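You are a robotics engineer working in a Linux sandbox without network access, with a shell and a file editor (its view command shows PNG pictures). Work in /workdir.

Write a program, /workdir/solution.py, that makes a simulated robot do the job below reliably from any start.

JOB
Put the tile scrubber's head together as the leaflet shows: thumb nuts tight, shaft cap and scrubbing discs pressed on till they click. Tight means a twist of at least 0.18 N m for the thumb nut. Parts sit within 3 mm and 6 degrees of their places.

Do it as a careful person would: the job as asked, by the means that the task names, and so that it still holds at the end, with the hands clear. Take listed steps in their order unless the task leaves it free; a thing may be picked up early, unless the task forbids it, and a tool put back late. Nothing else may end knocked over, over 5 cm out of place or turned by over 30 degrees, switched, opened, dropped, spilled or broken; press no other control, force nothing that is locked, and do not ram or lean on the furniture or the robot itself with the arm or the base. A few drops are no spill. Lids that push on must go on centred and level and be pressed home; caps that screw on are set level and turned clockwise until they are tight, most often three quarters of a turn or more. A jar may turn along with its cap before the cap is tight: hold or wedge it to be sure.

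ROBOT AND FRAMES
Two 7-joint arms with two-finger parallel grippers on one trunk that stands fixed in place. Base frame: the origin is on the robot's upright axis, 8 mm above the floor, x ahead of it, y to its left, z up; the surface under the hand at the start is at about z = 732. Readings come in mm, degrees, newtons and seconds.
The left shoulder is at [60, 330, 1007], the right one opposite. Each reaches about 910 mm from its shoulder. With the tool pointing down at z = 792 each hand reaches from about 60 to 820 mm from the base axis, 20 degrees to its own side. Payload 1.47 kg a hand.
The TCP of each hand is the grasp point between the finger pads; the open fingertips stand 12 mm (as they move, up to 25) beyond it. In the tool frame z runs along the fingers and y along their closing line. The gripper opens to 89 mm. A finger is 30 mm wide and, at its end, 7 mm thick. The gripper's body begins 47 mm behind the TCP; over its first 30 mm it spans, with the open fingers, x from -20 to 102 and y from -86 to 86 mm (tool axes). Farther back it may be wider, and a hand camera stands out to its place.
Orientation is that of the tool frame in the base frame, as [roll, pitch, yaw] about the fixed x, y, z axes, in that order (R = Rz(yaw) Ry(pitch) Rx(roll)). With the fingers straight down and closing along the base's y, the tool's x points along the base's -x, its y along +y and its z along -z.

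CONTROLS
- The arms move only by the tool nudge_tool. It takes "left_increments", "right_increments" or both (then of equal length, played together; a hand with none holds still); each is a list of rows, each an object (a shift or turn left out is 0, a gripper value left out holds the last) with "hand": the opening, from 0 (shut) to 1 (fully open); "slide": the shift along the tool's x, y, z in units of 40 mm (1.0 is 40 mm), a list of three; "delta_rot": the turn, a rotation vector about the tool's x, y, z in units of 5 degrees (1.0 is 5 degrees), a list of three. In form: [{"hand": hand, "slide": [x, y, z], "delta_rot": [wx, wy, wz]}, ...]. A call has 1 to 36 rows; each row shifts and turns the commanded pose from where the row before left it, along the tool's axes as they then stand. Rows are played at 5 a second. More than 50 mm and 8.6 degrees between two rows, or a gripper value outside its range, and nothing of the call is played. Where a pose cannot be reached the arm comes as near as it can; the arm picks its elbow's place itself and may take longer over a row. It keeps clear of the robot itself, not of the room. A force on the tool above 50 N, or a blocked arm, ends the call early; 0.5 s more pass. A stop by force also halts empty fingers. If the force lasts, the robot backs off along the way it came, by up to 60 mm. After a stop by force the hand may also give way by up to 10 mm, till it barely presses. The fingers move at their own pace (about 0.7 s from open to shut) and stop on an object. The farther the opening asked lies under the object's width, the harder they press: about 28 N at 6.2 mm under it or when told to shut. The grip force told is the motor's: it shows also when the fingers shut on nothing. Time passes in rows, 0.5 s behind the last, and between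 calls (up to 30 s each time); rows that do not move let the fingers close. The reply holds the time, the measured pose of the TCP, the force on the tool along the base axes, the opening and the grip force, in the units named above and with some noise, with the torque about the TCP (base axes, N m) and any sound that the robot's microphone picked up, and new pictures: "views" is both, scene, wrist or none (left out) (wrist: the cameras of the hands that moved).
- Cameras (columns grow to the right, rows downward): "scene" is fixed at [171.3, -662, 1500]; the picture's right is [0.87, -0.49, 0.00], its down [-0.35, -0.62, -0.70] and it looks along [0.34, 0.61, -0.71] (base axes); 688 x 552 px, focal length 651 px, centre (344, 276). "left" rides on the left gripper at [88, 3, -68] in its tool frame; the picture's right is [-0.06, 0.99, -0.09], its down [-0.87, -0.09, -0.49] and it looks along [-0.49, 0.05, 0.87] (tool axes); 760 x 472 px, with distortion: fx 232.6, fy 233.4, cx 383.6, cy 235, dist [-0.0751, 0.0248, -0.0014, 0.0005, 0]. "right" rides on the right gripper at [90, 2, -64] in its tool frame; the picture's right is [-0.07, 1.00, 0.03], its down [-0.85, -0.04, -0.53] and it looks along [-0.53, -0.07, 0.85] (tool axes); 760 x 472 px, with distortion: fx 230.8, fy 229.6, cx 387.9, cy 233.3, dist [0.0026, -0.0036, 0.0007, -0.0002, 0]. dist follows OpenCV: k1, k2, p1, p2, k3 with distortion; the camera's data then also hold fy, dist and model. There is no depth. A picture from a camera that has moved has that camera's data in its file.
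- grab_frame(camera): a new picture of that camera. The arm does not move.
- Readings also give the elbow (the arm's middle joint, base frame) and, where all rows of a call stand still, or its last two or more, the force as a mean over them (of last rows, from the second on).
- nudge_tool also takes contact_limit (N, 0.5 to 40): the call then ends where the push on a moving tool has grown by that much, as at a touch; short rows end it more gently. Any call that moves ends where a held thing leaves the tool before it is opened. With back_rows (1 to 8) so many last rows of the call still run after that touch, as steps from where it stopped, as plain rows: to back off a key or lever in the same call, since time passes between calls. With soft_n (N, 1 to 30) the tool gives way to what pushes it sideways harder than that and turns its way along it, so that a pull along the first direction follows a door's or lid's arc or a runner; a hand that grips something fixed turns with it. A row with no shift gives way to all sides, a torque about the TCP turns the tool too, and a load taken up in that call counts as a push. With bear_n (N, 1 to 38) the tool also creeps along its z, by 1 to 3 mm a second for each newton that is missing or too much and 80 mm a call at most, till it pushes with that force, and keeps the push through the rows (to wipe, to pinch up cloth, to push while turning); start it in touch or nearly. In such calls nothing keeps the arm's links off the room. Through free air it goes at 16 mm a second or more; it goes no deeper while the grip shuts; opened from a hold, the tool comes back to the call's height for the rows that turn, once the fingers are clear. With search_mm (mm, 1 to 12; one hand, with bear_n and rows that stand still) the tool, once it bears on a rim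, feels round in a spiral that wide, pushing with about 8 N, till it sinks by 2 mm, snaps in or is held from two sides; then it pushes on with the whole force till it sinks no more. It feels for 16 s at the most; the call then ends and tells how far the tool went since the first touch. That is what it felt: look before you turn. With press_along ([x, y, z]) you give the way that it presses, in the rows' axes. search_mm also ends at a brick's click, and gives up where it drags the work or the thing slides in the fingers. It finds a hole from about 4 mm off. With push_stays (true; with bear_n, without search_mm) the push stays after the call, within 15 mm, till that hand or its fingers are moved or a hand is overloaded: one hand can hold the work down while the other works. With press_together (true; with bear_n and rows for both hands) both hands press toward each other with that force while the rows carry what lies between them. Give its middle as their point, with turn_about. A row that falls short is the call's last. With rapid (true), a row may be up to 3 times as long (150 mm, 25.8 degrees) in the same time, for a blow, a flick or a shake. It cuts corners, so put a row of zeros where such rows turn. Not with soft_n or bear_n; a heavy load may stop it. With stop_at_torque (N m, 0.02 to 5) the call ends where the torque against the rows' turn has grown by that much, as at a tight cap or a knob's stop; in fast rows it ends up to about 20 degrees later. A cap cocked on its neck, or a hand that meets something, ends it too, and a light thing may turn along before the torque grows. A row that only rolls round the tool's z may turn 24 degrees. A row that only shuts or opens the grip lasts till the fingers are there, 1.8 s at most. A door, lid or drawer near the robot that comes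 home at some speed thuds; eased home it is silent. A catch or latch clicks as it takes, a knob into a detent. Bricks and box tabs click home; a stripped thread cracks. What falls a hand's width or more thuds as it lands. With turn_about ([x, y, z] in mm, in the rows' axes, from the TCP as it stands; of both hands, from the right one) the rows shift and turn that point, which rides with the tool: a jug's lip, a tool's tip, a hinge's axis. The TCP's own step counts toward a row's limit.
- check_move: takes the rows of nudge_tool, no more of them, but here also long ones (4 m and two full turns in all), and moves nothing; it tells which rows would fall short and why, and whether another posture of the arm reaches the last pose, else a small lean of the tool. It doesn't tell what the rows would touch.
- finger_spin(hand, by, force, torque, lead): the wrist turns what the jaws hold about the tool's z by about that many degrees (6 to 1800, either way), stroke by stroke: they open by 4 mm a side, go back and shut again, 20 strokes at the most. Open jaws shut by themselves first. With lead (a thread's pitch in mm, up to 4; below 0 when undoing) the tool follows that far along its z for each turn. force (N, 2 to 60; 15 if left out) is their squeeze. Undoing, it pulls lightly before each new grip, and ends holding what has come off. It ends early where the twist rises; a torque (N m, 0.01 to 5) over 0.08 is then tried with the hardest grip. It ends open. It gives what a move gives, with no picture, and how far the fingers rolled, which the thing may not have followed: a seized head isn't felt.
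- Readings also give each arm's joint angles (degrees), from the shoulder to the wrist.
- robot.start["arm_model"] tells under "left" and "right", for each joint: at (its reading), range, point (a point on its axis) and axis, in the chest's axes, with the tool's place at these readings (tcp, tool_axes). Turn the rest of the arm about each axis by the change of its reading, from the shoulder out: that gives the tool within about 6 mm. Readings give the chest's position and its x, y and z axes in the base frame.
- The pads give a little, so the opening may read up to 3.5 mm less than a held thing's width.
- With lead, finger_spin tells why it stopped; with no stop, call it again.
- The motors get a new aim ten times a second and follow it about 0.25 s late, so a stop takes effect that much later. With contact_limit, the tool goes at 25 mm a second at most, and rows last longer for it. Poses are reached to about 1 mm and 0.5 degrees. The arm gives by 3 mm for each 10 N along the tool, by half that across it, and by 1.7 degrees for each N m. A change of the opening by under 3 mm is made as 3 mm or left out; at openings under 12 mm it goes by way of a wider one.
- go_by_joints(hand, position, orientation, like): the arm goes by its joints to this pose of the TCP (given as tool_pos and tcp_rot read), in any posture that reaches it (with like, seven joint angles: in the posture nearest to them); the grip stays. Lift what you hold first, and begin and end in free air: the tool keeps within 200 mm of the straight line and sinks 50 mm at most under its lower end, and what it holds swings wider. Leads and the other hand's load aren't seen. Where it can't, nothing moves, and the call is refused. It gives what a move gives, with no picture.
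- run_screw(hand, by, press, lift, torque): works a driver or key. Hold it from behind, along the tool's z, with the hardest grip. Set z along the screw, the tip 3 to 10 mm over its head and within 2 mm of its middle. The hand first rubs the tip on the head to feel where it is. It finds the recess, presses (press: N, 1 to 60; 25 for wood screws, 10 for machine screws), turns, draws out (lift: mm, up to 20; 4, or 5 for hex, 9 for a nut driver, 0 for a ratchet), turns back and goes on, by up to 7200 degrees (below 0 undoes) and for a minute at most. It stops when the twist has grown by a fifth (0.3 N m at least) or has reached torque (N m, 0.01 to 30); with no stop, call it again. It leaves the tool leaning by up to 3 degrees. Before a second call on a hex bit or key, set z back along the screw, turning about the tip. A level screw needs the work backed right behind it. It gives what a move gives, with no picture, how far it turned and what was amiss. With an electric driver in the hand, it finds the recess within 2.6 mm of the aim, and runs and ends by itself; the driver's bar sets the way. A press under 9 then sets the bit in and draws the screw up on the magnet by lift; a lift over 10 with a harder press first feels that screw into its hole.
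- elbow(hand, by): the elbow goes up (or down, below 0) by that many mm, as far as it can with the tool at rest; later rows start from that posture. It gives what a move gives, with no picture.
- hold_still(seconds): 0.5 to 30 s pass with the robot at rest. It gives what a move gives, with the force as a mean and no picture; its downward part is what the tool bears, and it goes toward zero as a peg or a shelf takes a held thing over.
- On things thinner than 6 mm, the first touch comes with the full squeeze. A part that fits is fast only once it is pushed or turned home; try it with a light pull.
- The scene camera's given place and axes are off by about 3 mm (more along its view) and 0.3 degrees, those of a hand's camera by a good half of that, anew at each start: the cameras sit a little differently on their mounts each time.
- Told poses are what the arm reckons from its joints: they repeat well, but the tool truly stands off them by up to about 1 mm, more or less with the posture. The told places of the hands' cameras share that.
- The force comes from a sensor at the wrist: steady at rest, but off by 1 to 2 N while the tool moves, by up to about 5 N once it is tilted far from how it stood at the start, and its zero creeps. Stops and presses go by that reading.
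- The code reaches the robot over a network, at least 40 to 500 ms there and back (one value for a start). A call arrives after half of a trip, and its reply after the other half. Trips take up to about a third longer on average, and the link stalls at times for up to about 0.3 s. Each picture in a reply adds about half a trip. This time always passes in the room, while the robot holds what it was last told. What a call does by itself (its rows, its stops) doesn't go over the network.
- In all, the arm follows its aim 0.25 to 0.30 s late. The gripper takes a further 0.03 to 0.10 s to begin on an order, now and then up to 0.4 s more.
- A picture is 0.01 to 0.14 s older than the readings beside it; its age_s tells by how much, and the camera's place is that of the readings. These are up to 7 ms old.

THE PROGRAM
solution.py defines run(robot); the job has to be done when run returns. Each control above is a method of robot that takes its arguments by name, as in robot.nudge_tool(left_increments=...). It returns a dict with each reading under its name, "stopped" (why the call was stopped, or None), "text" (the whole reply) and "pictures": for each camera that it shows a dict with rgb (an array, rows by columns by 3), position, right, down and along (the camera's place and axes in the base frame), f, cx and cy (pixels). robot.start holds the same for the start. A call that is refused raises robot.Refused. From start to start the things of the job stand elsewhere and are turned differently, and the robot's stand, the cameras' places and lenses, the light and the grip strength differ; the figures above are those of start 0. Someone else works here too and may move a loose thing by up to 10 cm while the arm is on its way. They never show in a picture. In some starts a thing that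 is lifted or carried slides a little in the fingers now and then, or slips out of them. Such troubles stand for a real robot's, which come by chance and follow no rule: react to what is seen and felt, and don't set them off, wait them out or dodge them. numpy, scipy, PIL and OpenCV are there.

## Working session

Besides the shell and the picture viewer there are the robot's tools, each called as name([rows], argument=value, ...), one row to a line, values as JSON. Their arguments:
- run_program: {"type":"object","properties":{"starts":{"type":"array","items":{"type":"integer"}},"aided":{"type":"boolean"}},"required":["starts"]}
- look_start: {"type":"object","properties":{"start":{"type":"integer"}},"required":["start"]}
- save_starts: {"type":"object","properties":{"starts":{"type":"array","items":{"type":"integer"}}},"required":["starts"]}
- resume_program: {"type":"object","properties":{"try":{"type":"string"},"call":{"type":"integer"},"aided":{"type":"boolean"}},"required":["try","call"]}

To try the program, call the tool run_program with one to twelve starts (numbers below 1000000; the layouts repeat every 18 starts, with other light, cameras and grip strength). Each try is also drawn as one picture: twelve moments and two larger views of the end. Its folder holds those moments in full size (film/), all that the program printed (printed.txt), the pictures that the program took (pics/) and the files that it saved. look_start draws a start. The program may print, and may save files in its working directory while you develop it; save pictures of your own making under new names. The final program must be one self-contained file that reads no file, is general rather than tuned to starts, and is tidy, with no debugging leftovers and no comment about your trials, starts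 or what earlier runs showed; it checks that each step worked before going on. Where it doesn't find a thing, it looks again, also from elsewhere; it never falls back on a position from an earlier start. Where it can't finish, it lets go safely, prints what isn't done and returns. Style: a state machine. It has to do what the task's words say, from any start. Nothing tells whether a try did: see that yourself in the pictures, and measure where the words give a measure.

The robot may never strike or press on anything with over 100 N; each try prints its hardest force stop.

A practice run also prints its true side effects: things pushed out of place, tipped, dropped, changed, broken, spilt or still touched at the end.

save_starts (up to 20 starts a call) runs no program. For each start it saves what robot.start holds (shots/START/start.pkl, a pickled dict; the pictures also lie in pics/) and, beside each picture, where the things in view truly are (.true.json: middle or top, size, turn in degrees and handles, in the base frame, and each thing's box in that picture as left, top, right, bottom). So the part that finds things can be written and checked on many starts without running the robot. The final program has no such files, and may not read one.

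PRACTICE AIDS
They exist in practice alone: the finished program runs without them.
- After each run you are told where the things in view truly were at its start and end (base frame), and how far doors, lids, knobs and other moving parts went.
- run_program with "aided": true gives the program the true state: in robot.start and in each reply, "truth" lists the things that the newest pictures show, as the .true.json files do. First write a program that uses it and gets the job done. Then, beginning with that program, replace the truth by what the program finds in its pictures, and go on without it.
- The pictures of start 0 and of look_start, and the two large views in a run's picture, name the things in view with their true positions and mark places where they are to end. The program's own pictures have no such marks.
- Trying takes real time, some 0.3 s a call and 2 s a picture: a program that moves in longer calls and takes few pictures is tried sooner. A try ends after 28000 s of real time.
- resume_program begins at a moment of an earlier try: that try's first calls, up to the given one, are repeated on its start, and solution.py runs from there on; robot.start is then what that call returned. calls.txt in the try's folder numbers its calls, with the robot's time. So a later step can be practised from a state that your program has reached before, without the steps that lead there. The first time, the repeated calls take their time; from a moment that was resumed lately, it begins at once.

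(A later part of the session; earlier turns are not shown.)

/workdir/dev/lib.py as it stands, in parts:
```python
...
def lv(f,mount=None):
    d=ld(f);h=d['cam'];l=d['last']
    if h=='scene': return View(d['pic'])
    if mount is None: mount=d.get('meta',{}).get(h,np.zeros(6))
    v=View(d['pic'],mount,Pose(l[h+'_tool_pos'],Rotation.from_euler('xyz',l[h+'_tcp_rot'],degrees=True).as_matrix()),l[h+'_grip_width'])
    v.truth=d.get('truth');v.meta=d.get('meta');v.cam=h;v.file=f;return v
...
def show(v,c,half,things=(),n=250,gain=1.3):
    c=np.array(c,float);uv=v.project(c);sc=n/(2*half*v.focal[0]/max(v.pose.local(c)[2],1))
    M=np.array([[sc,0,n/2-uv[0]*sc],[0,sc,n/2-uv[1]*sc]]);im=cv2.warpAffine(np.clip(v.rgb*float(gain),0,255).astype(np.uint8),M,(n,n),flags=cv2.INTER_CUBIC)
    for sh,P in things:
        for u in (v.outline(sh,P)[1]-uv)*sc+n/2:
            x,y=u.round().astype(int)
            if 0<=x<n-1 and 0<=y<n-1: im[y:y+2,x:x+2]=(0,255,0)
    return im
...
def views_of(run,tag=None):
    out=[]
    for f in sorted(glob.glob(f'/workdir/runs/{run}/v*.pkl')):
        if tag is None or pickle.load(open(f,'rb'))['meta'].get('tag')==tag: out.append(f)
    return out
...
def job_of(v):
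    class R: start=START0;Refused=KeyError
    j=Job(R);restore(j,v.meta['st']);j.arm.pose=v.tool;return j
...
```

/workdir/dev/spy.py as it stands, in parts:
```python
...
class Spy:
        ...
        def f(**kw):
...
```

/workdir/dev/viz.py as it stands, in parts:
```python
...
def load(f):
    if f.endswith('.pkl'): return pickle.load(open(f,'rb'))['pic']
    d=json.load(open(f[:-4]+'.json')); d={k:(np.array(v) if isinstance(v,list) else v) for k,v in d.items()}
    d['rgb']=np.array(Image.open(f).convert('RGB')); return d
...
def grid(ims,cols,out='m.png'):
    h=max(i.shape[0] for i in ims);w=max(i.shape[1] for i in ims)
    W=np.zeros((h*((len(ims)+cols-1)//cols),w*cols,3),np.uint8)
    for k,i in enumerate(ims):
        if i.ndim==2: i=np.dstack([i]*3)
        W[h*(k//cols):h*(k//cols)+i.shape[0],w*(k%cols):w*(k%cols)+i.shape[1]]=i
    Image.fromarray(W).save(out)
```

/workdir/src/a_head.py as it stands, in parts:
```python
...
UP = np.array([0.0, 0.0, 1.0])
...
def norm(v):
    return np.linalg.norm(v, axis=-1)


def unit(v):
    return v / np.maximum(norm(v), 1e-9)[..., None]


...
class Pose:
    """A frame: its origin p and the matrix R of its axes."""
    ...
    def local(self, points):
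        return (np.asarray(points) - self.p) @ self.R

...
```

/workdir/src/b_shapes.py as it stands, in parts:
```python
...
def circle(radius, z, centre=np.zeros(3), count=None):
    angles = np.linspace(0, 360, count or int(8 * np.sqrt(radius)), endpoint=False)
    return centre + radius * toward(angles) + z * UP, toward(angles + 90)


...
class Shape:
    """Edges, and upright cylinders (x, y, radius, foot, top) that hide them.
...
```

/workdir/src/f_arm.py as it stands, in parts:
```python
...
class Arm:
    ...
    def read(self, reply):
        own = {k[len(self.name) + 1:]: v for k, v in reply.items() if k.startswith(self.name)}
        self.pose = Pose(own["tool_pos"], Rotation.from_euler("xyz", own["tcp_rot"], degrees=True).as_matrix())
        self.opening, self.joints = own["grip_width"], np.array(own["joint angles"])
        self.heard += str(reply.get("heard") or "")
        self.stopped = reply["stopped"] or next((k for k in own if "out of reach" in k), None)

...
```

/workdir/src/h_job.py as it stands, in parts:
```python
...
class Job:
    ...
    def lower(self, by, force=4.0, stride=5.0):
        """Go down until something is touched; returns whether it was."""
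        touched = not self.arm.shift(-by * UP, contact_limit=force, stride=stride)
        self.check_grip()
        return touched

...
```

run_program(starts=[112,113,114,115,116,117,118,119,120,121,122,123])

```text
start 112: the program ran to its end; ended at 1195 s after 450 calls; force stops 0; side effects: none; picture: runs/022_start112/film.png
truly, at the start (base frame, mm): brass pinion middle [389.0, 235.0, 764.0], turned -158.0 degrees; gear cover middle [613.0, -287.0, 765.0], turned 1.0 degrees; bronze bush middle [517.0, 358.0, 764.0], turned 66.0 degrees; nylon gear middle [480.0, -141.0, 770.0], turned 96.0 degrees; bronze bush middle [462.0, 243.0, 764.0], turned 95.0 degrees; nylon gear middle [541.0, 157.0, 770.0], turned -49.0 degrees; bronze bush middle [616.0, 289.0, 764.0], turned 20.0 degrees; nylon gear middle [595.0, 372.0, 770.0], turned 160.0 degrees; shaft cap middle [622.0, 165.0, 759.0], turned 59.0 degrees; thumb nut middle [620.0, 201.0, 761.0], turned 144.0 degrees; scrubbing disc middle [425.0, -13.0, 769.0], turned -12.0 degrees; thumb nut middle [371.0, 296.0, 761.0], turned 65.0 degrees; scrubbing disc middle [409.0, -226.0, 769.0], turned -37.0 degrees; thumb nut middle [453.0, 286.0, 761.0], turned -32.0 degrees; scrubbing disc middle [452.0, -334.0, 769.0], turned 35.0 degrees; scrubber housing middle [591.0, -14.0, 789.0], turned -86.0 degrees
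truly, at the end (base frame, mm): gear cover middle [564.0, -16.0, 819.0], turned 34.0 degrees; nylon gear middle [539.0, 19.0, 807.0], turned 128.0 degrees; thumb nut middle [599.0, -69.0, 819.0], turned -173.0 degrees; scrubbing disc middle [539.0, 19.0, 829.0], turned -102.0 degrees; thumb nut middle [499.0, -20.0, 819.0], turned 109.0 degrees; scrubbing disc middle [544.0, -54.0, 829.0], turned 23.0 degrees; thumb nut middle [591.0, 41.0, 819.0], turned 23.0 degrees; scrubbing disc middle [604.0, -14.0, 829.0], turned 55.0 degrees
pick: the pinion has moved
approach: something has been moved

start 113: the program ran to its end; ended at 1333 s after 588 calls; force stops 0; side effects: none; picture: runs/022_start113/film.png
truly, at the start (base frame, mm): brass pinion middle [398.0, 50.0, 772.0], turned -62.0 degrees; gear cover middle [603.0, -247.0, 773.0], turned -167.0 degrees; bronze bush middle [421.0, -99.0, 772.0], turned -98.0 degrees; nylon gear middle [491.0, -342.0, 778.0], turned -89.0 degrees; bronze bush middle [647.0, 181.0, 772.0], turned -28.0 degrees; nylon gear middle [426.0, 390.0, 778.0], turned 89.0 degrees; bronze bush middle [681.0, 339.0, 765.0], turned -145.0 degrees; nylon gear middle [388.0, -17.0, 778.0], turned -178.0 degrees; shaft cap middle [575.0, 224.0, 767.0], turned 37.0 degrees; thumb nut middle [471.0, 233.0, 769.0], turned 109.0 degrees; scrubbing disc middle [641.0, 289.0, 777.0], turned 156.0 degrees; thumb nut middle [344.0, 221.0, 762.0], turned 51.0 degrees; scrubbing disc middle [608.0, -73.0, 777.0], turned -26.0 degrees; thumb nut middle [615.0, 342.0, 769.0], turned 1.0 degrees; scrubbing disc middle [515.0, 404.0, 777.0], turned 36.0 degrees; scrubber housing middle [568.0, 41.0, 797.0], turned -86.0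 degrees
truly, at the end (base frame, mm): gear cover middle [540.0, 40.0, 827.0], turned -86.0 degrees; nylon gear middle [520.0, 1.0, 815.0], turned -43.0 degrees; nylon gear middle [515.0, 74.0, 815.0], turned -171.0 degrees; thumb nut middle [568.0, 97.0, 827.0], turned 173.0 degrees; scrubbing disc middle [515.0, 74.0, 837.0], turned 156.0 degrees; thumb nut middle [575.0, -14.0, 827.0], turned -88.0 degrees; scrubbing disc middle [520.0, 1.0, 837.0], turned 84.0 degrees; thumb nut middle [476.0, 35.0, 827.0], turned 124.0 degrees; scrubbing disc middle [582.0, 42.0, 837.0], turned 77.0 degrees
align: the left arm was stopped: stopped in row 7 (left hand): the held thing left the tool; the commanded pose is now the measured one
align: the right arm was stopped: stopped in row 10 (right hand): the held thing left the tool; the commanded pose is now the measured one
pick: the thumb nut has moved
approach: something has been moved

start 114: the program ran to its end; ended at 1112 s after 473 calls; force stops 0; side effects: none; picture: runs/022_start114/film.png
truly, at the start (base frame, mm): brass pinion middle [439.0, 105.0, 756.0], turned -148.0 degrees; gear cover middle [564.0, -203.0, 756.0], turned -55.0 degrees; bronze bush middle [514.0, 205.0, 756.0], turned 25.0 degrees; nylon gear middle [622.0, 111.0, 762.0], turned 64.0 degrees; bronze bush middle [552.0, 224.0, 756.0], turned 110.0 degrees; nylon gear middle [442.0, 246.0, 762.0], turned -47.0 degrees; bronze bush middle [392.0, 87.0, 756.0], turned -162.0 degrees; nylon gear middle [372.0, -276.0, 762.0], turned 127.0 degrees; shaft cap middle [396.0, -66.0, 751.0], turned -5.0 degrees; thumb nut middle [486.0, 346.0, 753.0], turned -63.0 degrees; scrubbing disc middle [390.0, -143.0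, 760.0], turned 165.0 degrees; thumb nut middle [421.0, 13.0, 753.0], turned 173.0 degrees; scrubbing disc middle [620.0, 336.0, 760.0], turned 134.0 degrees; thumb nut middle [415.0, 320.0, 753.0], turned 127.0 degrees; scrubbing disc middle [443.0, -393.0, 756.0], turned -23.0 degrees; scrubber housing middle [580.0, 4.0, 780.0], turned -93.0 degrees
truly, at the end (base frame, mm): gear cover middle [551.0, 6.0, 810.0], turned -93.0 degrees; nylon gear middle [531.0, 43.0, 799.0], turned -66.0 degrees; thumb nut middle [586.0, 59.0, 811.0], turned -5.0 degrees; scrubbing disc middle [593.0, 4.0, 820.0], turned -154.0 degrees; thumb nut middle [581.0, -51.0, 811.0], turned -105.0 degrees; scrubbing disc middle [531.0, 43.0, 820.0], turned 94.0 degrees; thumb nut middle [487.0, 8.0, 811.0], turned 171.0 degrees; scrubbing disc middle [529.0, -30.0, 820.0], turned -61.0 degrees
verify: the cover is not seen at its place

start 115: the program ran to its end; ended at 1097 s after 418 calls; force stops 0; side effects: none; picture: runs/022_start115/film.png
truly, at the start (base frame, mm): brass pinion middle [544.0, 385.0, 757.0], turned -116.0 degrees; gear cover middle [634.0, -226.0, 758.0], turned -125.0 degrees; bronze bush middle [422.0, 86.0, 757.0], turned 130.0 degrees; nylon gear middle [549.0, 265.0, 763.0], turned 31.0 degrees; bronze bush middle [728.0, 225.0, 757.0], turned -147.0 degrees; nylon gear middle [646.0, 181.0, 763.0], turned -17.0 degrees; bronze bush middle [415.0, 271.0, 757.0], turned -141.0 degrees; nylon gear middle [656.0, 398.0, 763.0], turned 91.0 degrees; shaft cap middle [504.0, 178.0, 752.0], turned 81.0 degrees; thumb nut middle [491.0, 380.0, 754.0], turned 130.0 degrees; scrubbing disc middle [451.0, -88.0, 762.0], turned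 -5.0 degrees; thumb nut middle [701.0, 313.0, 754.0], turned 59.0 degrees; scrubbing disc middle [464.0, -203.0, 762.0], turned 48.0 degrees; thumb nut middle [445.0, 357.0, 754.0], turned 107.0 degrees; scrubbing disc middle [475.0, -307.0, 762.0], turned -172.0 degrees; scrubber housing middle [624.0, 20.0, 782.0], turned -87.0 degrees
truly, at the end (base frame, mm): gear cover middle [596.0, 18.0, 812.0], turned -85.0 degrees; nylon gear middle [637.0, 21.0, 800.0], turned -31.0 degrees; thumb nut middle [532.0, 14.0, 812.0], turned -173.0 degrees; scrubbing disc middle [637.0, 21.0, 822.0], turned -33.0 degrees; thumb nut middle [631.0, -36.0, 812.0], turned 54.0 degrees; scrubbing disc middle [572.0, 52.0, 822.0], turned 128.0 degrees; thumb nut middle [624.0, 75.0, 812.0], turned 176.0 degrees; scrubbing disc middle [577.0, -20.0, 822.0], turned -142.0 degrees

start 116: the program ran to its end; ended at 2064 s after 905 calls; force stops 0; side effects: none; picture: runs/022_start116/film.png
truly, at the start (base frame, mm): brass pinion middle [462.0, 203.0, 760.0], turned 157.0 degrees; gear cover middle [649.0, -257.0, 761.0], turned 83.0 degrees; bronze bush middle [719.0, 168.0, 760.0], turned 99.0 degrees; nylon gear middle [464.0, -315.0, 766.0], turned 173.0 degrees; bronze bush middle [543.0, 259.0, 760.0], turned -100.0 degrees; nylon gear middle [567.0, -98.0, 766.0], turned 64.0 degrees; bronze bush middle [512.0, 134.0, 760.0], turned 158.0 degrees; nylon gear middle [681.0, -101.0, 766.0], turned 130.0 degrees; shaft cap middle [416.0, -132.0, 745.0], turned -31.0 degrees; thumb nut middle [764.0, 273.0, 750.0], turned 75.0 degrees; scrubbing disc middle [622.0, 271.0, 765.0], turned 35.0 degrees; thumb nut middle [577.0, 138.0, 757.0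], turned 74.0 degrees; scrubbing disc middle [558.0, 413.0, 765.0], turned -30.0 degrees; thumb nut middle [437.0, 394.0, 757.0], turned 36.0 degrees; scrubbing disc middle [494.0, 11.0, 765.0], turned -95.0 degrees; scrubber housing middle [648.0, 38.0, 785.0], turned -87.0 degrees
truly, at the end (base frame, mm): gear cover middle [619.0, 37.0, 815.0], turned 153.0 degrees; nylon gear middle [596.0, 71.0, 803.0], turned -141.0 degrees; nylon gear middle [661.0, 38.0, 803.0], turned 72.0 degrees; nylon gear middle [600.0, -1.0, 803.0], turned 145.0 degrees; thumb nut middle [764.0, 273.0, 749.0], turned 71.0 degrees; scrubbing disc middle [622.0, 271.0, 765.0], turned 35.0 degrees; thumb nut middle [605.0, 121.0, 757.0], turned 58.0 degrees; scrubbing disc middle [558.0, 413.0, 765.0], turned -30.0 degrees; thumb nut middle [647.0, 93.0, 815.0], turned 99.0 degrees; scrubbing disc middle [494.0, 11.0, 765.0], turned -95.0 degrees
align: the left arm was stopped: stopped in row 5 (left hand): the held thing left the tool; the commanded pose is now the measured one
pick: the thumb nut is not in the grip as it should be
pick: the thumb nut is not in the grip as it should be
pick: the thumb nut is not in the grip as it should be
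pick: the thumb nut is not in the grip as it should be
approach: no hand can get at the thumb nut
pick: the thumb nut is not in the grip as it should be
pick: the thumb nut is not in the grip as it should be
pick: the thumb nut is not in the grip as it should be
approach: no hand can get at the thumb nut
pick: the thumb nut is not in the grip as it should be
pick: the thumb nut is not in the grip as it should be
pick: the thumb nut is not in the grip as it should be
pick: the thumb nut is not in the grip as it should be
Not fitted: thumb nut, thumb nut, scrubbing disc, scrubbing disc, scrubbing disc

start 117: the program ran to its end; ended at 1426 s after 560 calls; force stops 0; side effects: none; picture: runs/022_start117/film.png
truly, at the start (base frame, mm): brass pinion middle [599.0, 80.0, 767.0], turned 30.0 degrees; gear cover middle [518.0, -300.0, 767.0], turned 71.0 degrees; bronze bush middle [420.0, 268.0, 767.0], turned 134.0 degrees; nylon gear middle [299.0, -42.0, 770.0], turned -32.0 degrees; bronze bush middle [306.0, 160.0, 767.0], turned 30.0 degrees; nylon gear middle [603.0, 209.0, 773.0], turned 65.0 degrees; bronze bush middle [485.0, 162.0, 767.0], turned -110.0 degrees; nylon gear middle [347.0, -258.0, 773.0], turned -96.0 degrees; shaft cap middle [296.0, 26.0, 750.0], turned -102.0 degrees; thumb nut middle [344.0, 306.0, 764.0], turned -152.0 degrees; scrubbing disc middle [299.0, -137.0, 767.0], turned -133.0 degrees; thumb nut middle [403.0, 98.0, 764.0], turned -35.0 degrees; scrubbing disc middle [430.0, 320.0, 771.0], turned -138.0 degrees; thumb nut middle [302.0, 217.0, 764.0], turned -61.0 degrees; scrubbing disc middle [348.0, -395.0, 771.0], turned -30.0 degrees; scrubber housing middle [510.0, -49.0, 791.0], turned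 -87.0 degrees
truly, at the end (base frame, mm): gear cover middle [484.0, -50.0, 821.0], turned 153.0 degrees; nylon gear middle [465.0, -88.0, 810.0], turned -18.0 degrees; thumb nut middle [518.0, -105.0, 822.0], turned -118.0 degrees; scrubbing disc middle [465.0, -88.0, 831.0], turned -105.0 degrees; thumb nut middle [420.0, -54.0, 822.0], turned -2.0 degrees; scrubbing disc middle [461.0, -15.0, 831.0], turned -168.0 degrees; thumb nut middle [513.0, 6.0, 822.0], turned -18.0 degrees; scrubbing disc middle [526.0, -48.0, 831.0], turned -70.0 degrees
pick: the shaft cap has moved

start 118: the program ran to its end; ended at 1004 s after 407 calls; force stops 0; side effects: none; picture: runs/022_start118/film.png
truly, at the start (base frame, mm): brass pinion middle [484.0, -367.0, 770.0], turned 16.0 degrees; gear cover middle [671.0, -350.0, 771.0], turned -157.0 degrees; bronze bush middle [490.0, -95.0, 770.0], turned -152.0 degrees; nylon gear middle [483.0, -266.0, 776.0], turned 0.0 degrees; bronze bush middle [672.0, 206.0, 770.0], turned 42.0 degrees; nylon gear middle [613.0, 142.0, 776.0], turned -20.0 degrees; bronze bush middle [663.0, 316.0, 770.0], turned -97.0 degrees; nylon gear middle [478.0, -190.0, 776.0], turned -141.0 degrees; shaft cap middle [452.0, -81.0, 765.0], turned 6.0 degrees; thumb nut middle [462.0, 287.0, 767.0], turned 36.0 degrees; scrubbing disc middle [584.0, 249.0, 775.0], turned -175.0 degrees; thumb nut middle [420.0, 239.0, 767.0], turned 65.0 degrees; scrubbing disc middle [492.0, 86.0, 775.0], turned 54.0 degrees; thumb nut middle [439.0, 179.0, 767.0], turned -142.0 degrees; scrubbing disc middle [728.0, 144.0, 775.0], turned 122.0 degrees; scrubber housing middle [647.0, -49.0, 795.0], turned -84.0 degrees
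truly, at the end (base frame, mm): gear cover middle [621.0, -51.0, 825.0], turned -84.0 degrees; nylon gear middle [603.0, -91.0, 813.0], turned 6.0 degrees; thumb nut middle [557.0, -58.0, 825.0], turned 80.0 degrees; scrubbing disc middle [596.0, -17.0, 835.0], turned 126.0 degrees; thumb nut middle [647.0, 7.0, 825.0], turned 118.0 degrees; scrubbing disc middle [662.0, -48.0, 835.0], turned 53.0 degrees; thumb nut middle [658.0, -104.0, 825.0], turned -37.0 degrees; scrubbing disc middle [603.0, -91.0, 835.0], turned 122.0 degrees

start 119: the program ran to its end; ended at 1303 s after 589 calls; force stops 0; side effects: none; picture: runs/022_start119/film.png
truly, at the start (base frame, mm): brass pinion middle [449.0, 58.0, 765.0], turned 163.0 degrees; gear cover middle [637.0, -292.0, 765.0], turned 26.0 degrees; bronze bush middle [562.0, 309.0, 765.0], turned -158.0 degrees; nylon gear middle [637.0, 80.0, 771.0], turned 164.0 degrees; bronze bush middle [472.0, 206.0, 765.0], turned -91.0 degrees; nylon gear middle [561.0, -404.0, 771.0], turned -111.0 degrees; bronze bush middle [765.0, 240.0, 765.0], turned 165.0 degrees; nylon gear middle [492.0, -132.0, 771.0], turned 48.0 degrees; shaft cap middle [532.0, -186.0, 760.0], turned -158.0 degrees; thumb nut middle [589.0, 122.0, 762.0], turned -31.0 degrees; scrubbing disc middle [461.0, -222.0, 769.0], turned -59.0 degrees; thumb nut middle [720.0, 68.0, 762.0], turned -68.0 degrees; scrubbing disc middle [680.0, 253.0, 769.0], turned -75.0 degrees; thumb nut middle [533.0, 239.0, 762.0], turned -103.0 degrees; scrubbing disc middle [754.0, 176.0, 769.0], turned -5.0 degrees; scrubber housing middle [647.0, -60.0, 789.0], turned -92.0 degrees
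truly, at the end (base frame, mm): gear cover middle [620.0, -60.0, 819.0], turned 149.0 degrees; nylon gear middle [661.0, -61.0, 808.0], turned -70.0 degrees; thumb nut middle [652.0, -5.0, 820.0], turned -75.0 degrees; scrubbing disc middle [598.0, -96.0, 829.0], turned 1.0 degrees; thumb nut middle [650.0, -116.0, 820.0], turned -10.0 degrees; scrubbing disc middle [598.0, -23.0, 829.0], turned -115.0 degrees; thumb nut middle [555.0, -59.0, 820.0], turned -99.0 degrees; scrubbing disc middle [661.0, -61.0, 829.0], turned -5.0 degrees
pick: the bush has moved
approach: something has been moved
pick: the thumb nut does not come up

start 120: the program ran to its end; ended at 1133 s after 482 calls; force stops 0; side effects: none; picture: runs/022_start120/film.png
truly, at the start (base frame, mm): brass pinion middle [604.0, 138.0, 766.0], turned 41.0 degrees; gear cover middle [512.0, -318.0, 766.0], turned 145.0 degrees; bronze bush middle [373.0, 47.0, 766.0], turned -105.0 degrees; nylon gear middle [509.0, 81.0, 772.0], turned 42.0 degrees; bronze bush middle [346.0, 97.0, 766.0], turned -163.0 degrees; nylon gear middle [613.0, 229.0, 772.0], turned 80.0 degrees; bronze bush middle [455.0, 242.0, 766.0], turned 25.0 degrees; nylon gear middle [340.0, -286.0, 772.0], turned -36.0 degrees; shaft cap middle [354.0, -166.0, 761.0], turned -20.0 degrees; thumb nut middle [333.0, 267.0, 754.0], turned -156.0 degrees; scrubbing disc middle [363.0, -434.0, 770.0], turned -82.0 degrees; thumb nut middle [328.0, -24.0, 763.0], turned -2.0 degrees; scrubbing disc middle [329.0, -100.0, 770.0], turned -51.0 degrees; thumb nut middle [509.0, 266.0, 763.0], turned 35.0 degrees; scrubbing disc middle [517.0, 150.0, 770.0], turned 115.0 degrees; scrubber housing middle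 [519.0, -92.0, 790.0], turned -94.0 degrees
truly, at the end (base frame, mm): gear cover middle [492.0, -90.0, 820.0], turned 146.0 degrees; nylon gear middle [473.0, -52.0, 809.0], turned 38.0 degrees; thumb nut middle [527.0, -36.0, 821.0], turned -32.0 degrees; scrubbing disc middle [533.0, -93.0, 830.0], turned -52.0 degrees; thumb nut middle [520.0, -147.0, 821.0], turned 105.0 degrees; scrubbing disc middle [467.0, -125.0, 830.0], turned -11.0 degrees; thumb nut middle [427.0, -85.0, 821.0], turned 69.0 degrees; scrubbing disc middle [473.0, -52.0, 830.0], turned 164.0 degrees; scrubber housing middle [518.0, -91.0, 790.0], turned -94.0 degrees; tile scrubber board middle [478.0, -89.0, 765.0], turned -94.0 degrees
locate: the housing does not look as expected

start 121: the program ran to its end; ended at 1235 s after 494 calls; force stops 0; side effects: none; picture: runs/022_start121/film.png
truly, at the start (base frame, mm): brass pinion middle [442.0, 375.0, 754.0], turned 152.0 degrees; gear cover middle [647.0, -156.0, 754.0], turned 106.0 degrees; bronze bush middle [575.0, 394.0, 754.0], turned 73.0 degrees; nylon gear middle [584.0, 298.0, 760.0], turned 146.0 degrees; bronze bush middle [661.0, 400.0, 754.0], turned 50.0 degrees; nylon gear middle [528.0, 247.0, 760.0], turned -62.0 degrees; bronze bush middle [728.0, 264.0, 754.0], turned 118.0 degrees; nylon gear middle [700.0, 464.0, 760.0], turned 154.0 degrees; shaft cap middle [635.0, 470.0, 749.0], turned 87.0 degrees; thumb nut middle [593.0, 473.0, 751.0], turned -129.0 degrees; scrubbing disc middle [430.0, -1.0, 754.0], turned -39.0 degrees; thumb nut middle [505.0, 421.0, 751.0], turned 166.0 degrees; scrubbing disc middle [439.0, 110.0, 758.0], turned -48.0 degrees; thumb nut middle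 [415.0, 233.0, 741.0], turned 72.0 degrees; scrubbing disc middle [484.0, -257.0, 758.0], turned -72.0 degrees; scrubber housing middle [638.0, 107.0, 778.0], turned -86.0 degrees
truly, at the end (base frame, mm): gear cover middle [609.0, 105.0, 808.0], turned 154.0 degrees; nylon gear middle [651.0, 108.0, 797.0], turned 127.0 degrees; thumb nut middle [638.0, 163.0, 809.0], turned -105.0 degrees; scrubbing disc middle [651.0, 108.0, 818.0], turned -19.0 degrees; thumb nut middle [645.0, 52.0, 809.0], turned -147.0 degrees; scrubbing disc middle [585.0, 140.0, 818.0], turned -88.0 degrees; thumb nut middle [545.0, 101.0, 809.0], turned -152.0 degrees; scrubbing disc middle [591.0, 67.0, 818.0], turned -33.0 degrees
pick: the thumb nut has moved
approach: something has been moved

start 122: the program ran to its end; ended at 1205 s after 578 calls; force stops 0; side effects: none; picture: runs/022_start122/film.png
truly, at the start (base frame, mm): brass pinion middle [303.0, 62.0, 771.0], turned -178.0 degrees; gear cover middle [450.0, -168.0, 772.0], turned 161.0 degrees; bronze bush middle [475.0, 287.0, 771.0], turned -73.0 degrees; nylon gear middle [265.0, -260.0, 777.0], turned -156.0 degrees; bronze bush middle [353.0, 475.0, 757.0], turned -26.0 degrees; nylon gear middle [473.0, 430.0, 777.0], turned -57.0 degrees; bronze bush middle [424.0, 184.0, 771.0], turned -95.0 degrees; nylon gear middle [601.0, 321.0, 773.0], turned 13.0 degrees; shaft cap middle [358.0, -108.0, 766.0], turned -18.0 degrees; thumb nut middle [278.0, 431.0, 768.0], turned 157.0 degrees; scrubbing disc middle [290.0, -8.0, 776.0], turned -67.0 degrees; thumb nut middle [370.0, 242.0, 768.0], turned 114.0 degrees; scrubbing disc middle [265.0, -125.0, 776.0], turned 98.0 degrees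; thumb nut middle [386.0, 437.0, 768.0], turned -27.0 degrees; scrubbing disc middle [301.0, 262.0, 776.0], turned -145.0 degrees; scrubber housing middle [460.0, 58.0, 796.0], turned -91.0 degrees
truly, at the end (base frame, mm): gear cover middle [433.0, 60.0, 826.0], turned 148.0 degrees; nylon gear middle [411.0, 25.0, 814.0], turned -126.0 degrees; nylon gear middle [475.0, 58.0, 814.0], turned -101.0 degrees; nylon gear middle [414.0, 97.0, 814.0], turned -94.0 degrees; thumb nut middle [361.0, 399.0, 773.0], turned -179.0 degrees; scrubbing disc middle [290.0, -8.0, 776.0], turned -67.0 degrees; thumb nut middle [369.0, 62.0, 826.0], turned 150.0 degrees; scrubbing disc middle [265.0, -125.0, 776.0], turned 98.0 degrees; thumb nut middle [467.0, 114.0, 826.0], turned 29.0 degrees; scrubbing disc middle [302.0, 262.0, 776.0], turned -145.0 degrees; scrubber housing middle [459.0, 59.0, 796.0], turned -92.0 degrees
align: the left arm was stopped: stopped in row 4 (left hand): the held thing left the tool; the commanded pose is now the measured one
align: the left arm was stopped: stopped in row 7 (left hand): the held thing left the tool; the commanded pose is now the measured one
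set_down: the thumb nut is not in the grip as it should be
set_down: the thumb nut is not in the grip as it should be
set_down: the thumb nut is not in the grip as it should be
set_down: the thumb nut is not in the grip as it should be
set_down: the thumb nut is not in the grip as it should be
set_down: the thumb nut is not in the grip as it should be
set_down: the thumb nut is not in the grip as it should be
set_down: the thumb nut is not in the grip as it should be
set_down: the thumb nut is not in the grip as it should be
set_down: the thumb nut is not in the grip as it should be
set_down: the thumb nut is not in the grip as it should be
set_down: the thumb nut is not in the grip as it should be
set_down: the thumb nut is not in the grip as it should be
Not fitted: thumb nut, scrubbing disc, scrubbing disc, scrubbing disc

start 123: the program ran to its end; ended at 1082 s after 448 calls; force stops 0; side effects: none; picture: runs/022_start123/film.png
truly, at the start (base frame, mm): brass pinion middle [315.0, -24.0, 771.0], turned 65.0 degrees; gear cover middle [514.0, -320.0, 772.0], turned -11.0 degrees; bronze bush middle [385.0, 288.0, 771.0], turned 87.0 degrees; nylon gear middle [454.0, 135.0, 777.0], turned 20.0 degrees; bronze bush middle [306.0, 257.0, 771.0], turned 77.0 degrees; nylon gear middle [349.0, -137.0, 777.0], turned -172.0 degrees; bronze bush middle [581.0, 298.0, 771.0], turned -93.0 degrees; nylon gear middle [483.0, 330.0, 777.0], turned -56.0 degrees; shaft cap middle [574.0, 99.0, 766.0], turned -105.0 degrees; thumb nut middle [286.0, 38.0, 760.0], turned -130.0 degrees; scrubbing disc middle [333.0, -307.0, 776.0], turned 8.0 degrees; thumb nut middle [472.0, 189.0, 768.0], turned -128.0 degrees; scrubbing disc middle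 [562.0, 183.0, 776.0], turned 82.0 degrees; thumb nut middle [314.0, 115.0, 768.0], turned -58.0 degrees; scrubbing disc middle [299.0, -392.0, 776.0], turned -32.0 degrees; scrubber housing middle [495.0, -37.0, 796.0], turned -92.0 degrees
truly, at the end (base frame, mm): gear cover middle [468.0, -35.0, 826.0], turned 28.0 degrees; nylon gear middle [509.0, -37.0, 814.0], turned -3.0 degrees; nylon gear middle [448.0, 3.0, 814.0], turned -96.0 degrees; thumb nut middle [498.0, -92.0, 826.0], turned -108.0 degrees; scrubbing disc middle [445.0, -71.0, 836.0], turned 18.0 degrees; thumb nut middle [502.0, 19.0, 826.0], turned -88.0 degrees; scrubbing disc middle [448.0, 3.0, 836.0], turned 132.0 degrees; thumb nut middle [404.0, -33.0, 826.0], turned -23.0 degrees; scrubbing disc middle [509.0, -37.0, 836.0], turned -52.0 degrees
truly, parts that move: teal card box right side turns from 90 (shut) to 0 (open) degrees: 0 at the start, 0 to 0 on the way, 0 at the end; teal card box right back ear turns from 90 (shut) to 0 (open) degrees: 0 at the start, 0 to 0 on the way, 0 at the end; teal card box right lid wing turns from 90 (shut) to 0 (open) degrees: 0 at the start, 0 to 0 on the way, 0 at the end
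```

```bash
cd /workdir && f(){ sed -e 's/ |J.*//' -e 's/nudge_ //' -e "s/,\?'stops so far': '[^']*'//" -e 's/{}//' -e 's/the force on the tool changed by as much[^}]*}/touch}/' -e "s/{'stopped': .stopped in/{/" -e 's/ (\(left\|right\) hand)//' -e 's/np.float64(\(-\?[0-9]*\)[.0-9]*)/\1/' -e 's/array//' -e 's/contact_limit/cl/' -e 's/ Tz[-0-9.]*//'; }; awk '/PART thumb/{p++} p>=2' runs/022_start116/log.txt | grep -B1 "^# \(PART\|inspected\|grasp \|close\|held\|TROUBLE\)" | grep -v "STATE\|^--\| pic \| check \|way up" | f | cut -c1-170 | head -64; grep "grasp costs" runs/022_start116/log.txt | tail -14 | tr '\n' ' '
```

```text
# PART thumb nut [-34.97 104.37   7.23] 0.0 to [-64.   0.   0.]
# grasp costs [3.96 5.44 5.86]
# grasp left (89, ([0., 0., 0.])) 0.0 25 41 [ 0.   0.  21.7]
# close 0.55 [-0.13  1.08  0.  ]
391 t733.9 l n=1 P[575.9,139.2,779.4] R[179.9,0.1,89.9] F[-0.8,-0.8,0.2] w24.8 
# held [-0.1  -0.01 29.65]
393 t736.5 l n=9 P[567.0,95.1,853.3] R[179.9,0.0,81.6] F[-0.7,-1.3,0.2] w0.0 { row 5: the held thing left the tool; the commanded pose is now the measured one'}
# TROUBLE the left arm was stopped: stopped in row 5: the held thing left the tool; the commanded pose is now the measured one
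# PART thumb nut [-3.2  88.52 11.06] 164.22 to [-64.   0.   0.]
# inspected [-4.51 88.81 10.97] 164.82 0.53
# grasp costs [31.82 33.62 34.71]
# grasp left (101, ([-14.86,  -3.05,   0.  ])) 180 16.0 22.0 [-11.   -0.   28.7]
# close 0.33 [ 0.81 -0.45  0.  ]
420 t817.5 l n=1 P[605.3,142.4,787.6] R[179.8,15.4,101.6] F[-0.6,-0.5,3.5] w0.0 
# held [-9.87  0.03 22.59]
# TROUBLE the thumb nut is not in the grip as it should be
# PART thumb nut [-4.44 88.51 12.22] 156.82 to [-64.   0.   0.]
# inspected [-4.32 87.72 11.09] 164.02 0.5
# grasp costs [39.13 42.75 43.68]
# grasp left (103, ([-15.34,   4.48,   0.  ])) 180 16.0 28.0 [-11.   -0.   28.7]
# close 0.34 [-0.43  2.89  0.  ]
447 t902.7 l n=1 P[608.1,141.8,787.3] R[-171.9,13.8,104.6] F[-0.4,-0.8,2.3] w0.0 
# held [-10.55   0.    22.17]
# TROUBLE the thumb nut is not in the grip as it should be
# PART thumb nut [-5.17 83.78 10.69] 26.0 to [-64.   0.   0.]
# inspected [-6.66 85.79 11.25] 163.14 0.55
# grasp costs [52.68 55.05 58.11]
# grasp left (103, ([-26.09,  -6.39,   0.  ])) 170 16.0 22.0 [-10.04  -0.    31.12]
# close 0.36 [0.17 2.7  0.  ]
474 t959.2 l n=1 P[600.5,145.3,784.3] R[179.9,26.8,103.9] F[-0.4,-1.3,-0.3] w0.0 
# held [-12.43   0.02  23.8 ]
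# TROUBLE the thumb nut is not in the grip as it should be
# PART thumb nut [-6.32 84.43  9.81] 15.28 to [-64.   0.   0.]
# inspected [-5.8  86.01 11.6 ] 160.95 0.62
# grasp costs [54.67 56.52 56.84]
# grasp left (95, ([-17.8 ,  -6.77,   0.  ])) 180 16.0 22.0 [-11.   -0.   28.7]
# close 0.32 [-0.08 -0.88  0.  ]
572 t1176.5 l n=1 P[603.4,140.7,787.2] R[174.4,18.6,94.8] F[-1.4,-1.3,1.2] w0.0 
# held [-9.67  0.06 22.54]
# TROUBLE the thumb nut is not in the grip as it should be
# PART thumb nut [-5.66 84.08 10.68] 25.81 to [-64.   0.   0.]
# inspected [-5.35 84.32 10.09] 18.34 0.58
# grasp costs [1013.16 1013.16 1013.34]
# TROUBLE no hand can get at the thumb nut
# PART thumb nut [-5.35 84.32 10.09] 18.34 to [-64.   0.   0.]
# inspected [-5.25 85.7  11.24] 163.19 0.58
# grasp costs [65.59 74.   75.79]
# grasp left (101, ([-24.84,  -9.49,   0.  ])) 170 16.0 22.0 [-10.04  -0.    31.12]
# close 0.36 [0.45 1.11 0.  ]
614 t1321.2 l n=1 P[600.5,144.0,785.4] R[175.3,26.2,100.2] F[-1.1,-0.9,-1.5] w0.0 
# held [-11.32  -0.01  24.33]
# TROUBLE the thumb nut is not in the grip as it should be
# PART thumb nut [-5.5  86.71  8.  ] 180.0 to [-64.   0.   0.]
# inspected [-4.9  85.59 11.35] 162.49 0.56
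# grasp costs [  71.84 1029.08 1029.08]
# grasp left (104, ([-26.52,   2.38,   0.  ])) 170 16.0 28.0 [-10.04   0.    31.12]
# close 0.33 [-0.84  0.23  0.  ]
645 t1418.5 l n=1 P[607.1,143.9,785.7] R[-170.3,25.2,106.8] F[-0.7,-1.1,-1.5] w0.0 
# held [-10.33  -0.01  24.05]
# TROUBLE the thumb nut is not in the grip as it should be
# PART thumb nut [-5.88 86.2  10.67] 166.46 to [-64.   0.   0.]
# inspected [-5.75 85.36 11.29] 162.94 0.59
# grasp costs [79.6  84.34 86.52]
# grasp left (95, ([-25.44,   6.21,   0.  ])) 170 16.0 22.0 [-10.04   0.    31.12]
# grasp costs [3.96 5.44 5.86] # grasp costs [31.82 33.62 34.71] # grasp costs [39.13 42.75 43.68] # grasp costs [52.68 55.05 58.11] # grasp costs [54.67 56.52 56.84] # grasp costs [1013.16 1013.16 1013.34] # grasp costs [65.59 74.   75.79] # grasp costs [  71.84 1029.08 1029.08] # grasp costs [79.6  84.34 86.52] # grasp costs [1013.1 1013.1 1013.1] # grasp costs [78.61 81.28 85.57] # grasp costs [78.98 80.8  81.87] # grasp costs [ 99.69 101.22 101.54] # grasp costs [ 96.76  98.63 103.33] 
```

```bash
cd /workdir && n=$(grep -B1 -m3 "TROUBLE the thumb nut is not in" runs/022_start122/log.txt | grep -o "^[0-9]*" | head -1); dev/lg 022_start122 $((n-14)) $((n+40)) 170 | grep -v "STATE\|w60\.\|w59\." | head -60
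```

```text
524 t1137.0 l n=1 P[465.9,112.2,870.1] R[-77.6] F[-0.6,0.9,0.4] Tz0.01 w0.0 
525 t1139.2 l n=11 cl=3 P[466.0,112.3,859.8] R[-77.6] F[-0.7,1.3,1.0] Tz0.01 w0.0 { row 7: touch}
# screwed True 2.09
# PART thumb nut [-171.53  365.79    8.53] 0.0 to [ 32.   -55.43   0.  ]
# grasp costs [2.23 2.23 2.23]
# grasp left (np.float64(0.0), array([0., 0., 0.])) 0.0 25 41 [ 0.   0.  21.7]
527 t1140.6 l n=1 P[466.1,111.5,900.0] R[-77.6] F[-0.6,1.0,0.4] Tz0.0 w0.0 
528 t1143.4 l n=10 P[275.1,430.3,899.6] R[0.2] F[-0.7,1.3,-0.1] Tz-0.01 w41.1 
530 t1145.4 l n=4 P[276.1,431.1,809.1] R[0.2] F[-0.6,1.0,0.2] Tz-0.01 w41.1 
# close 0.71 [-0.11 -1.06  0.  ]
# two views [0.12 0.22 0.  ] free [0.18 0.23 0.09]
532 t1147.3 l n=4 cl=5 P[276.6,430.2,789.5] R[0.1] F[-0.8,1.1,0.2] Tz0.0 w41.1 
533 t1148.7 l n=1 P[276.6,430.5,789.5] R[0.2] F[-0.7,1.2,0.2] Tz0.0 w25.2 
# held [ 0.37  0.03 29.89]
534 t1150.1 l n=2 cl=10 P[276.2,430.0,805.8] R[0.2] F[-0.5,0.9,-0.4] Tz0.0 w25.2 
535 t1152.1 l n=26 P[312.5,346.5,810.7] R[11.7] F[-0.5,0.8,-0.3] Tz-0.02 w11.1 { row 7: the held thing left the tool; the commanded pose is now the measured one'}
# TROUBLE the left arm was stopped: stopped in row 7: the held thing left the tool; the commanded pose is now the measured one
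# set down costs [7.88 7.88 7.88]
537 t1155.2 l n=8 P[355.2,398.0,806.1] R[0.1] F[-0.3,1.2,0.1] Tz-0.01 w11.1 
538 t1156.4 l n=10 cl=2.5 P[355.0,397.8,806.0] R[0.1] F[-0.5,1.0,0.1] Tz-0.01 w11.1 { row 2: touch}
# TROUBLE the thumb nut is not in the grip as it should be
# set down costs [7.66 7.66 7.66]
540 t1158.6 l n=4 P[355.3,398.3,806.1] R[0.1] F[-0.1,1.1,0.4] Tz0.0 w11.1 
541 t1159.9 l n=10 cl=2.5 P[355.0,398.2,805.8] R[0.1] F[-1.3,1.4,1.6] Tz0.01 w11.1 { row 3: touch}
# TROUBLE the thumb nut is not in the grip as it should be
# set down costs [7.66 7.66 7.66]
543 t1162.2 l n=4 P[355.0,398.2,806.0] R[-0.2] F[-0.1,1.2,0.1] Tz-0.01 w11.1 
544 t1163.4 l n=10 cl=2.5 P[355.0,398.2,806.0] R[-0.2] F[-0.3,1.1,0.0] Tz0.0 w11.1 { row 2: touch}
# TROUBLE the thumb nut is not in the grip as it should be
# set down costs [7.66 7.66 7.66]
546 t1165.7 l n=4 P[355.0,398.2,806.0] R[-0.2] F[-0.7,1.1,0.5] Tz-0.01 w11.1 
547 t1166.9 l n=10 cl=2.5 P[354.9,398.1,805.9] R[-0.2] F[-1.1,0.7,0.5] Tz0.0 w11.1 { row 2: touch}
# TROUBLE the thumb nut is not in the grip as it should be
# set down costs [7.66 7.66 7.66]
549 t1169.2 l n=4 P[355.0,398.3,806.1] R[0.3] F[-0.8,1.2,0.7] Tz0.0 w11.1 
550 t1170.3 l n=10 cl=2.5 P[355.0,398.3,806.0] R[0.3] F[-0.8,1.2,0.4] Tz-0.01 w11.1 { row 2: touch}
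# TROUBLE the thumb nut is not in the grip as it should be
# set down costs [7.66 7.66 7.66]
552 t1172.7 l n=4 P[354.9,398.2,806.1] R[-0.2] F[-1.0,0.8,0.6] Tz0.0 w11.1 
553 t1173.8 l n=10 cl=2.5 P[354.9,398.2,806.0] R[-0.2] F[-0.4,0.9,0.4] Tz-0.01 w11.1 { row 2: touch}
# TROUBLE the thumb nut is not in the grip as it should be
# set down costs [7.66 7.66 7.66]
555 t1176.1 l n=4 P[355.0,398.2,806.1] R[-0.2] F[-0.6,1.1,0.2] Tz-0.01 w11.1 
556 t1177.3 l n=10 cl=2.5 P[354.9,398.2,805.9] R[-0.2] F[-0.2,1.2,0.3] Tz-0.01 w11.1 { row 2: touch}
# TROUBLE the thumb nut is not in the grip as it should be
# set down costs [7.66 7.66 7.66]
558 t1179.5 l n=4 P[355.0,398.2,806.1] R[0.3] F[-0.5,1.0,0.3] Tz-0.01 w11.1 
559 t1180.7 l n=10 cl=2.5 P[354.9,398.2,805.9] R[0.3] F[-0.2,1.2,-0.2] Tz-0.01 w11.1 { row 2: touch}
# TROUBLE the thumb nut is not in the grip as it should be
# set down costs [7.66 7.66 7.66]
561 t1182.9 l n=4 P[354.9,398.2,806.1] R[0.3] F[-0.4,0.9,-0.2] Tz-0.01 w11.1 
562 t1184.2 l n=10 cl=2.5 P[355.2,398.2,805.8] R[0.3] F[-0.5,1.0,1.3] Tz-0.02 w11.1 { row 2: touch}
# TROUBLE the thumb nut is not in the grip as it should be
# set down costs [7.66 7.66 7.66]
564 t1186.5 l n=4 P[355.1,398.2,806.0] R[-0.2] F[-0.3,0.8,0.2] Tz0.0 w11.1 
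565 t1187.8 l n=10 cl=2.5 P[355.0,398.2,805.8] R[-0.2] F[-1.4,1.1,2.1] Tz-0.01 w11.1 { row 3: touch}
# TROUBLE the thumb nut is not in the grip as it should be
# set down costs [7.66 7.66 7.66]
567 t1190.1 l n=4 P[355.0,398.3,805.9] R[-0.2] F[-0.8,1.1,0.9] Tz-0.01 w11.1 
568 t1191.3 l n=10 cl=2.5 P[354.9,398.2,805.9] R[-0.2] F[-0.5,0.9,0.2] Tz-0.02 w11.1 { row 2: touch}
```

```bash
cd /workdir && cat > dev/t3.py <<'P'
exec(open('dev/lib.py').read())
fs=[f for f in views_of('022_start116','inspect') if int(f[-8:-4])>400][:4]
V=[lv(f) for f in fs];j=job_of(V[0]);p=j.part
ims=[show(v,p.middle,45,[],250) for v in V]
ims+=[show(v,p.middle,45,[(p.kind.shape,p.pose)],250) for v in V[:2]]
V=[lv(f) for f in views_of('022_start116','survey')[:8]]
ims+=[show(V[k],j.bench.housing.p+20*UP,120,[],250,1.8) for k in (2,6)]
viz.grid(ims,4)
P
python3 dev/t3.py
```

```text
(no output)
```

View /workdir/m.png

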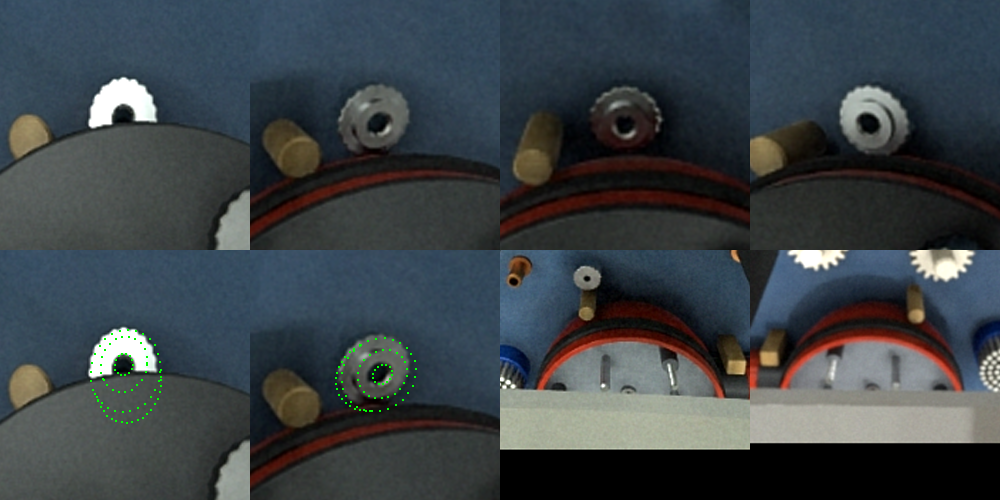

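```bash
cd /workdir && cat > dev/t3.py <<'P'
exec(open('dev/lib.py').read())
C=[]
for r in ('022_start116','022_start113','022_start117','022_start121','020_start107'):
  for f in views_of(r):
    d=pickle.load(open(f,'rb'));st=d['meta'].get('st')
    if not st or d['meta']['tag']=='locate': continue
    H=Pose(*st['housing']);c=H.local(d['pic']['position']);w=unit(H.p-d['pic']['position'])
    if w@d['pic']['along']>0.68 and w@d['pic']['down']<0.2 and norm(c)<330: C.append((c[2]/norm(c[:2]),f,H))
C.sort(key=lambda c:c[0]);ims=[]
for e,f,H in C[:3]:
    v=lv(f);print(e,f,H.local(v.pose.p))
    ims.append(show(v,H.p+25*UP,115,[],400,1.6))
for e,f,H in C[:3]:
    v=lv(f);sh=Shape([circle(73,0,count=60),circle(82,34,count=60),circle(82,54,count=60)])
    ims.append(show(v,H.p+25*UP,115,[(sh,H)],400,1.6))
viz.grid(ims,3)
P
python3 dev/t3.py
```

```text
0.6885256820893988 /workdir/runs/022_start116/v0295.pkl [ 142.12 -130.09  134.05]
0.7377414268368888 /workdir/runs/022_start116/v0734.pkl [-30.7  215.44 161.1 ]
0.7448720219809544 /workdir/runs/022_start116/v0065.pkl [-215.11 -138.75  192.17]
```

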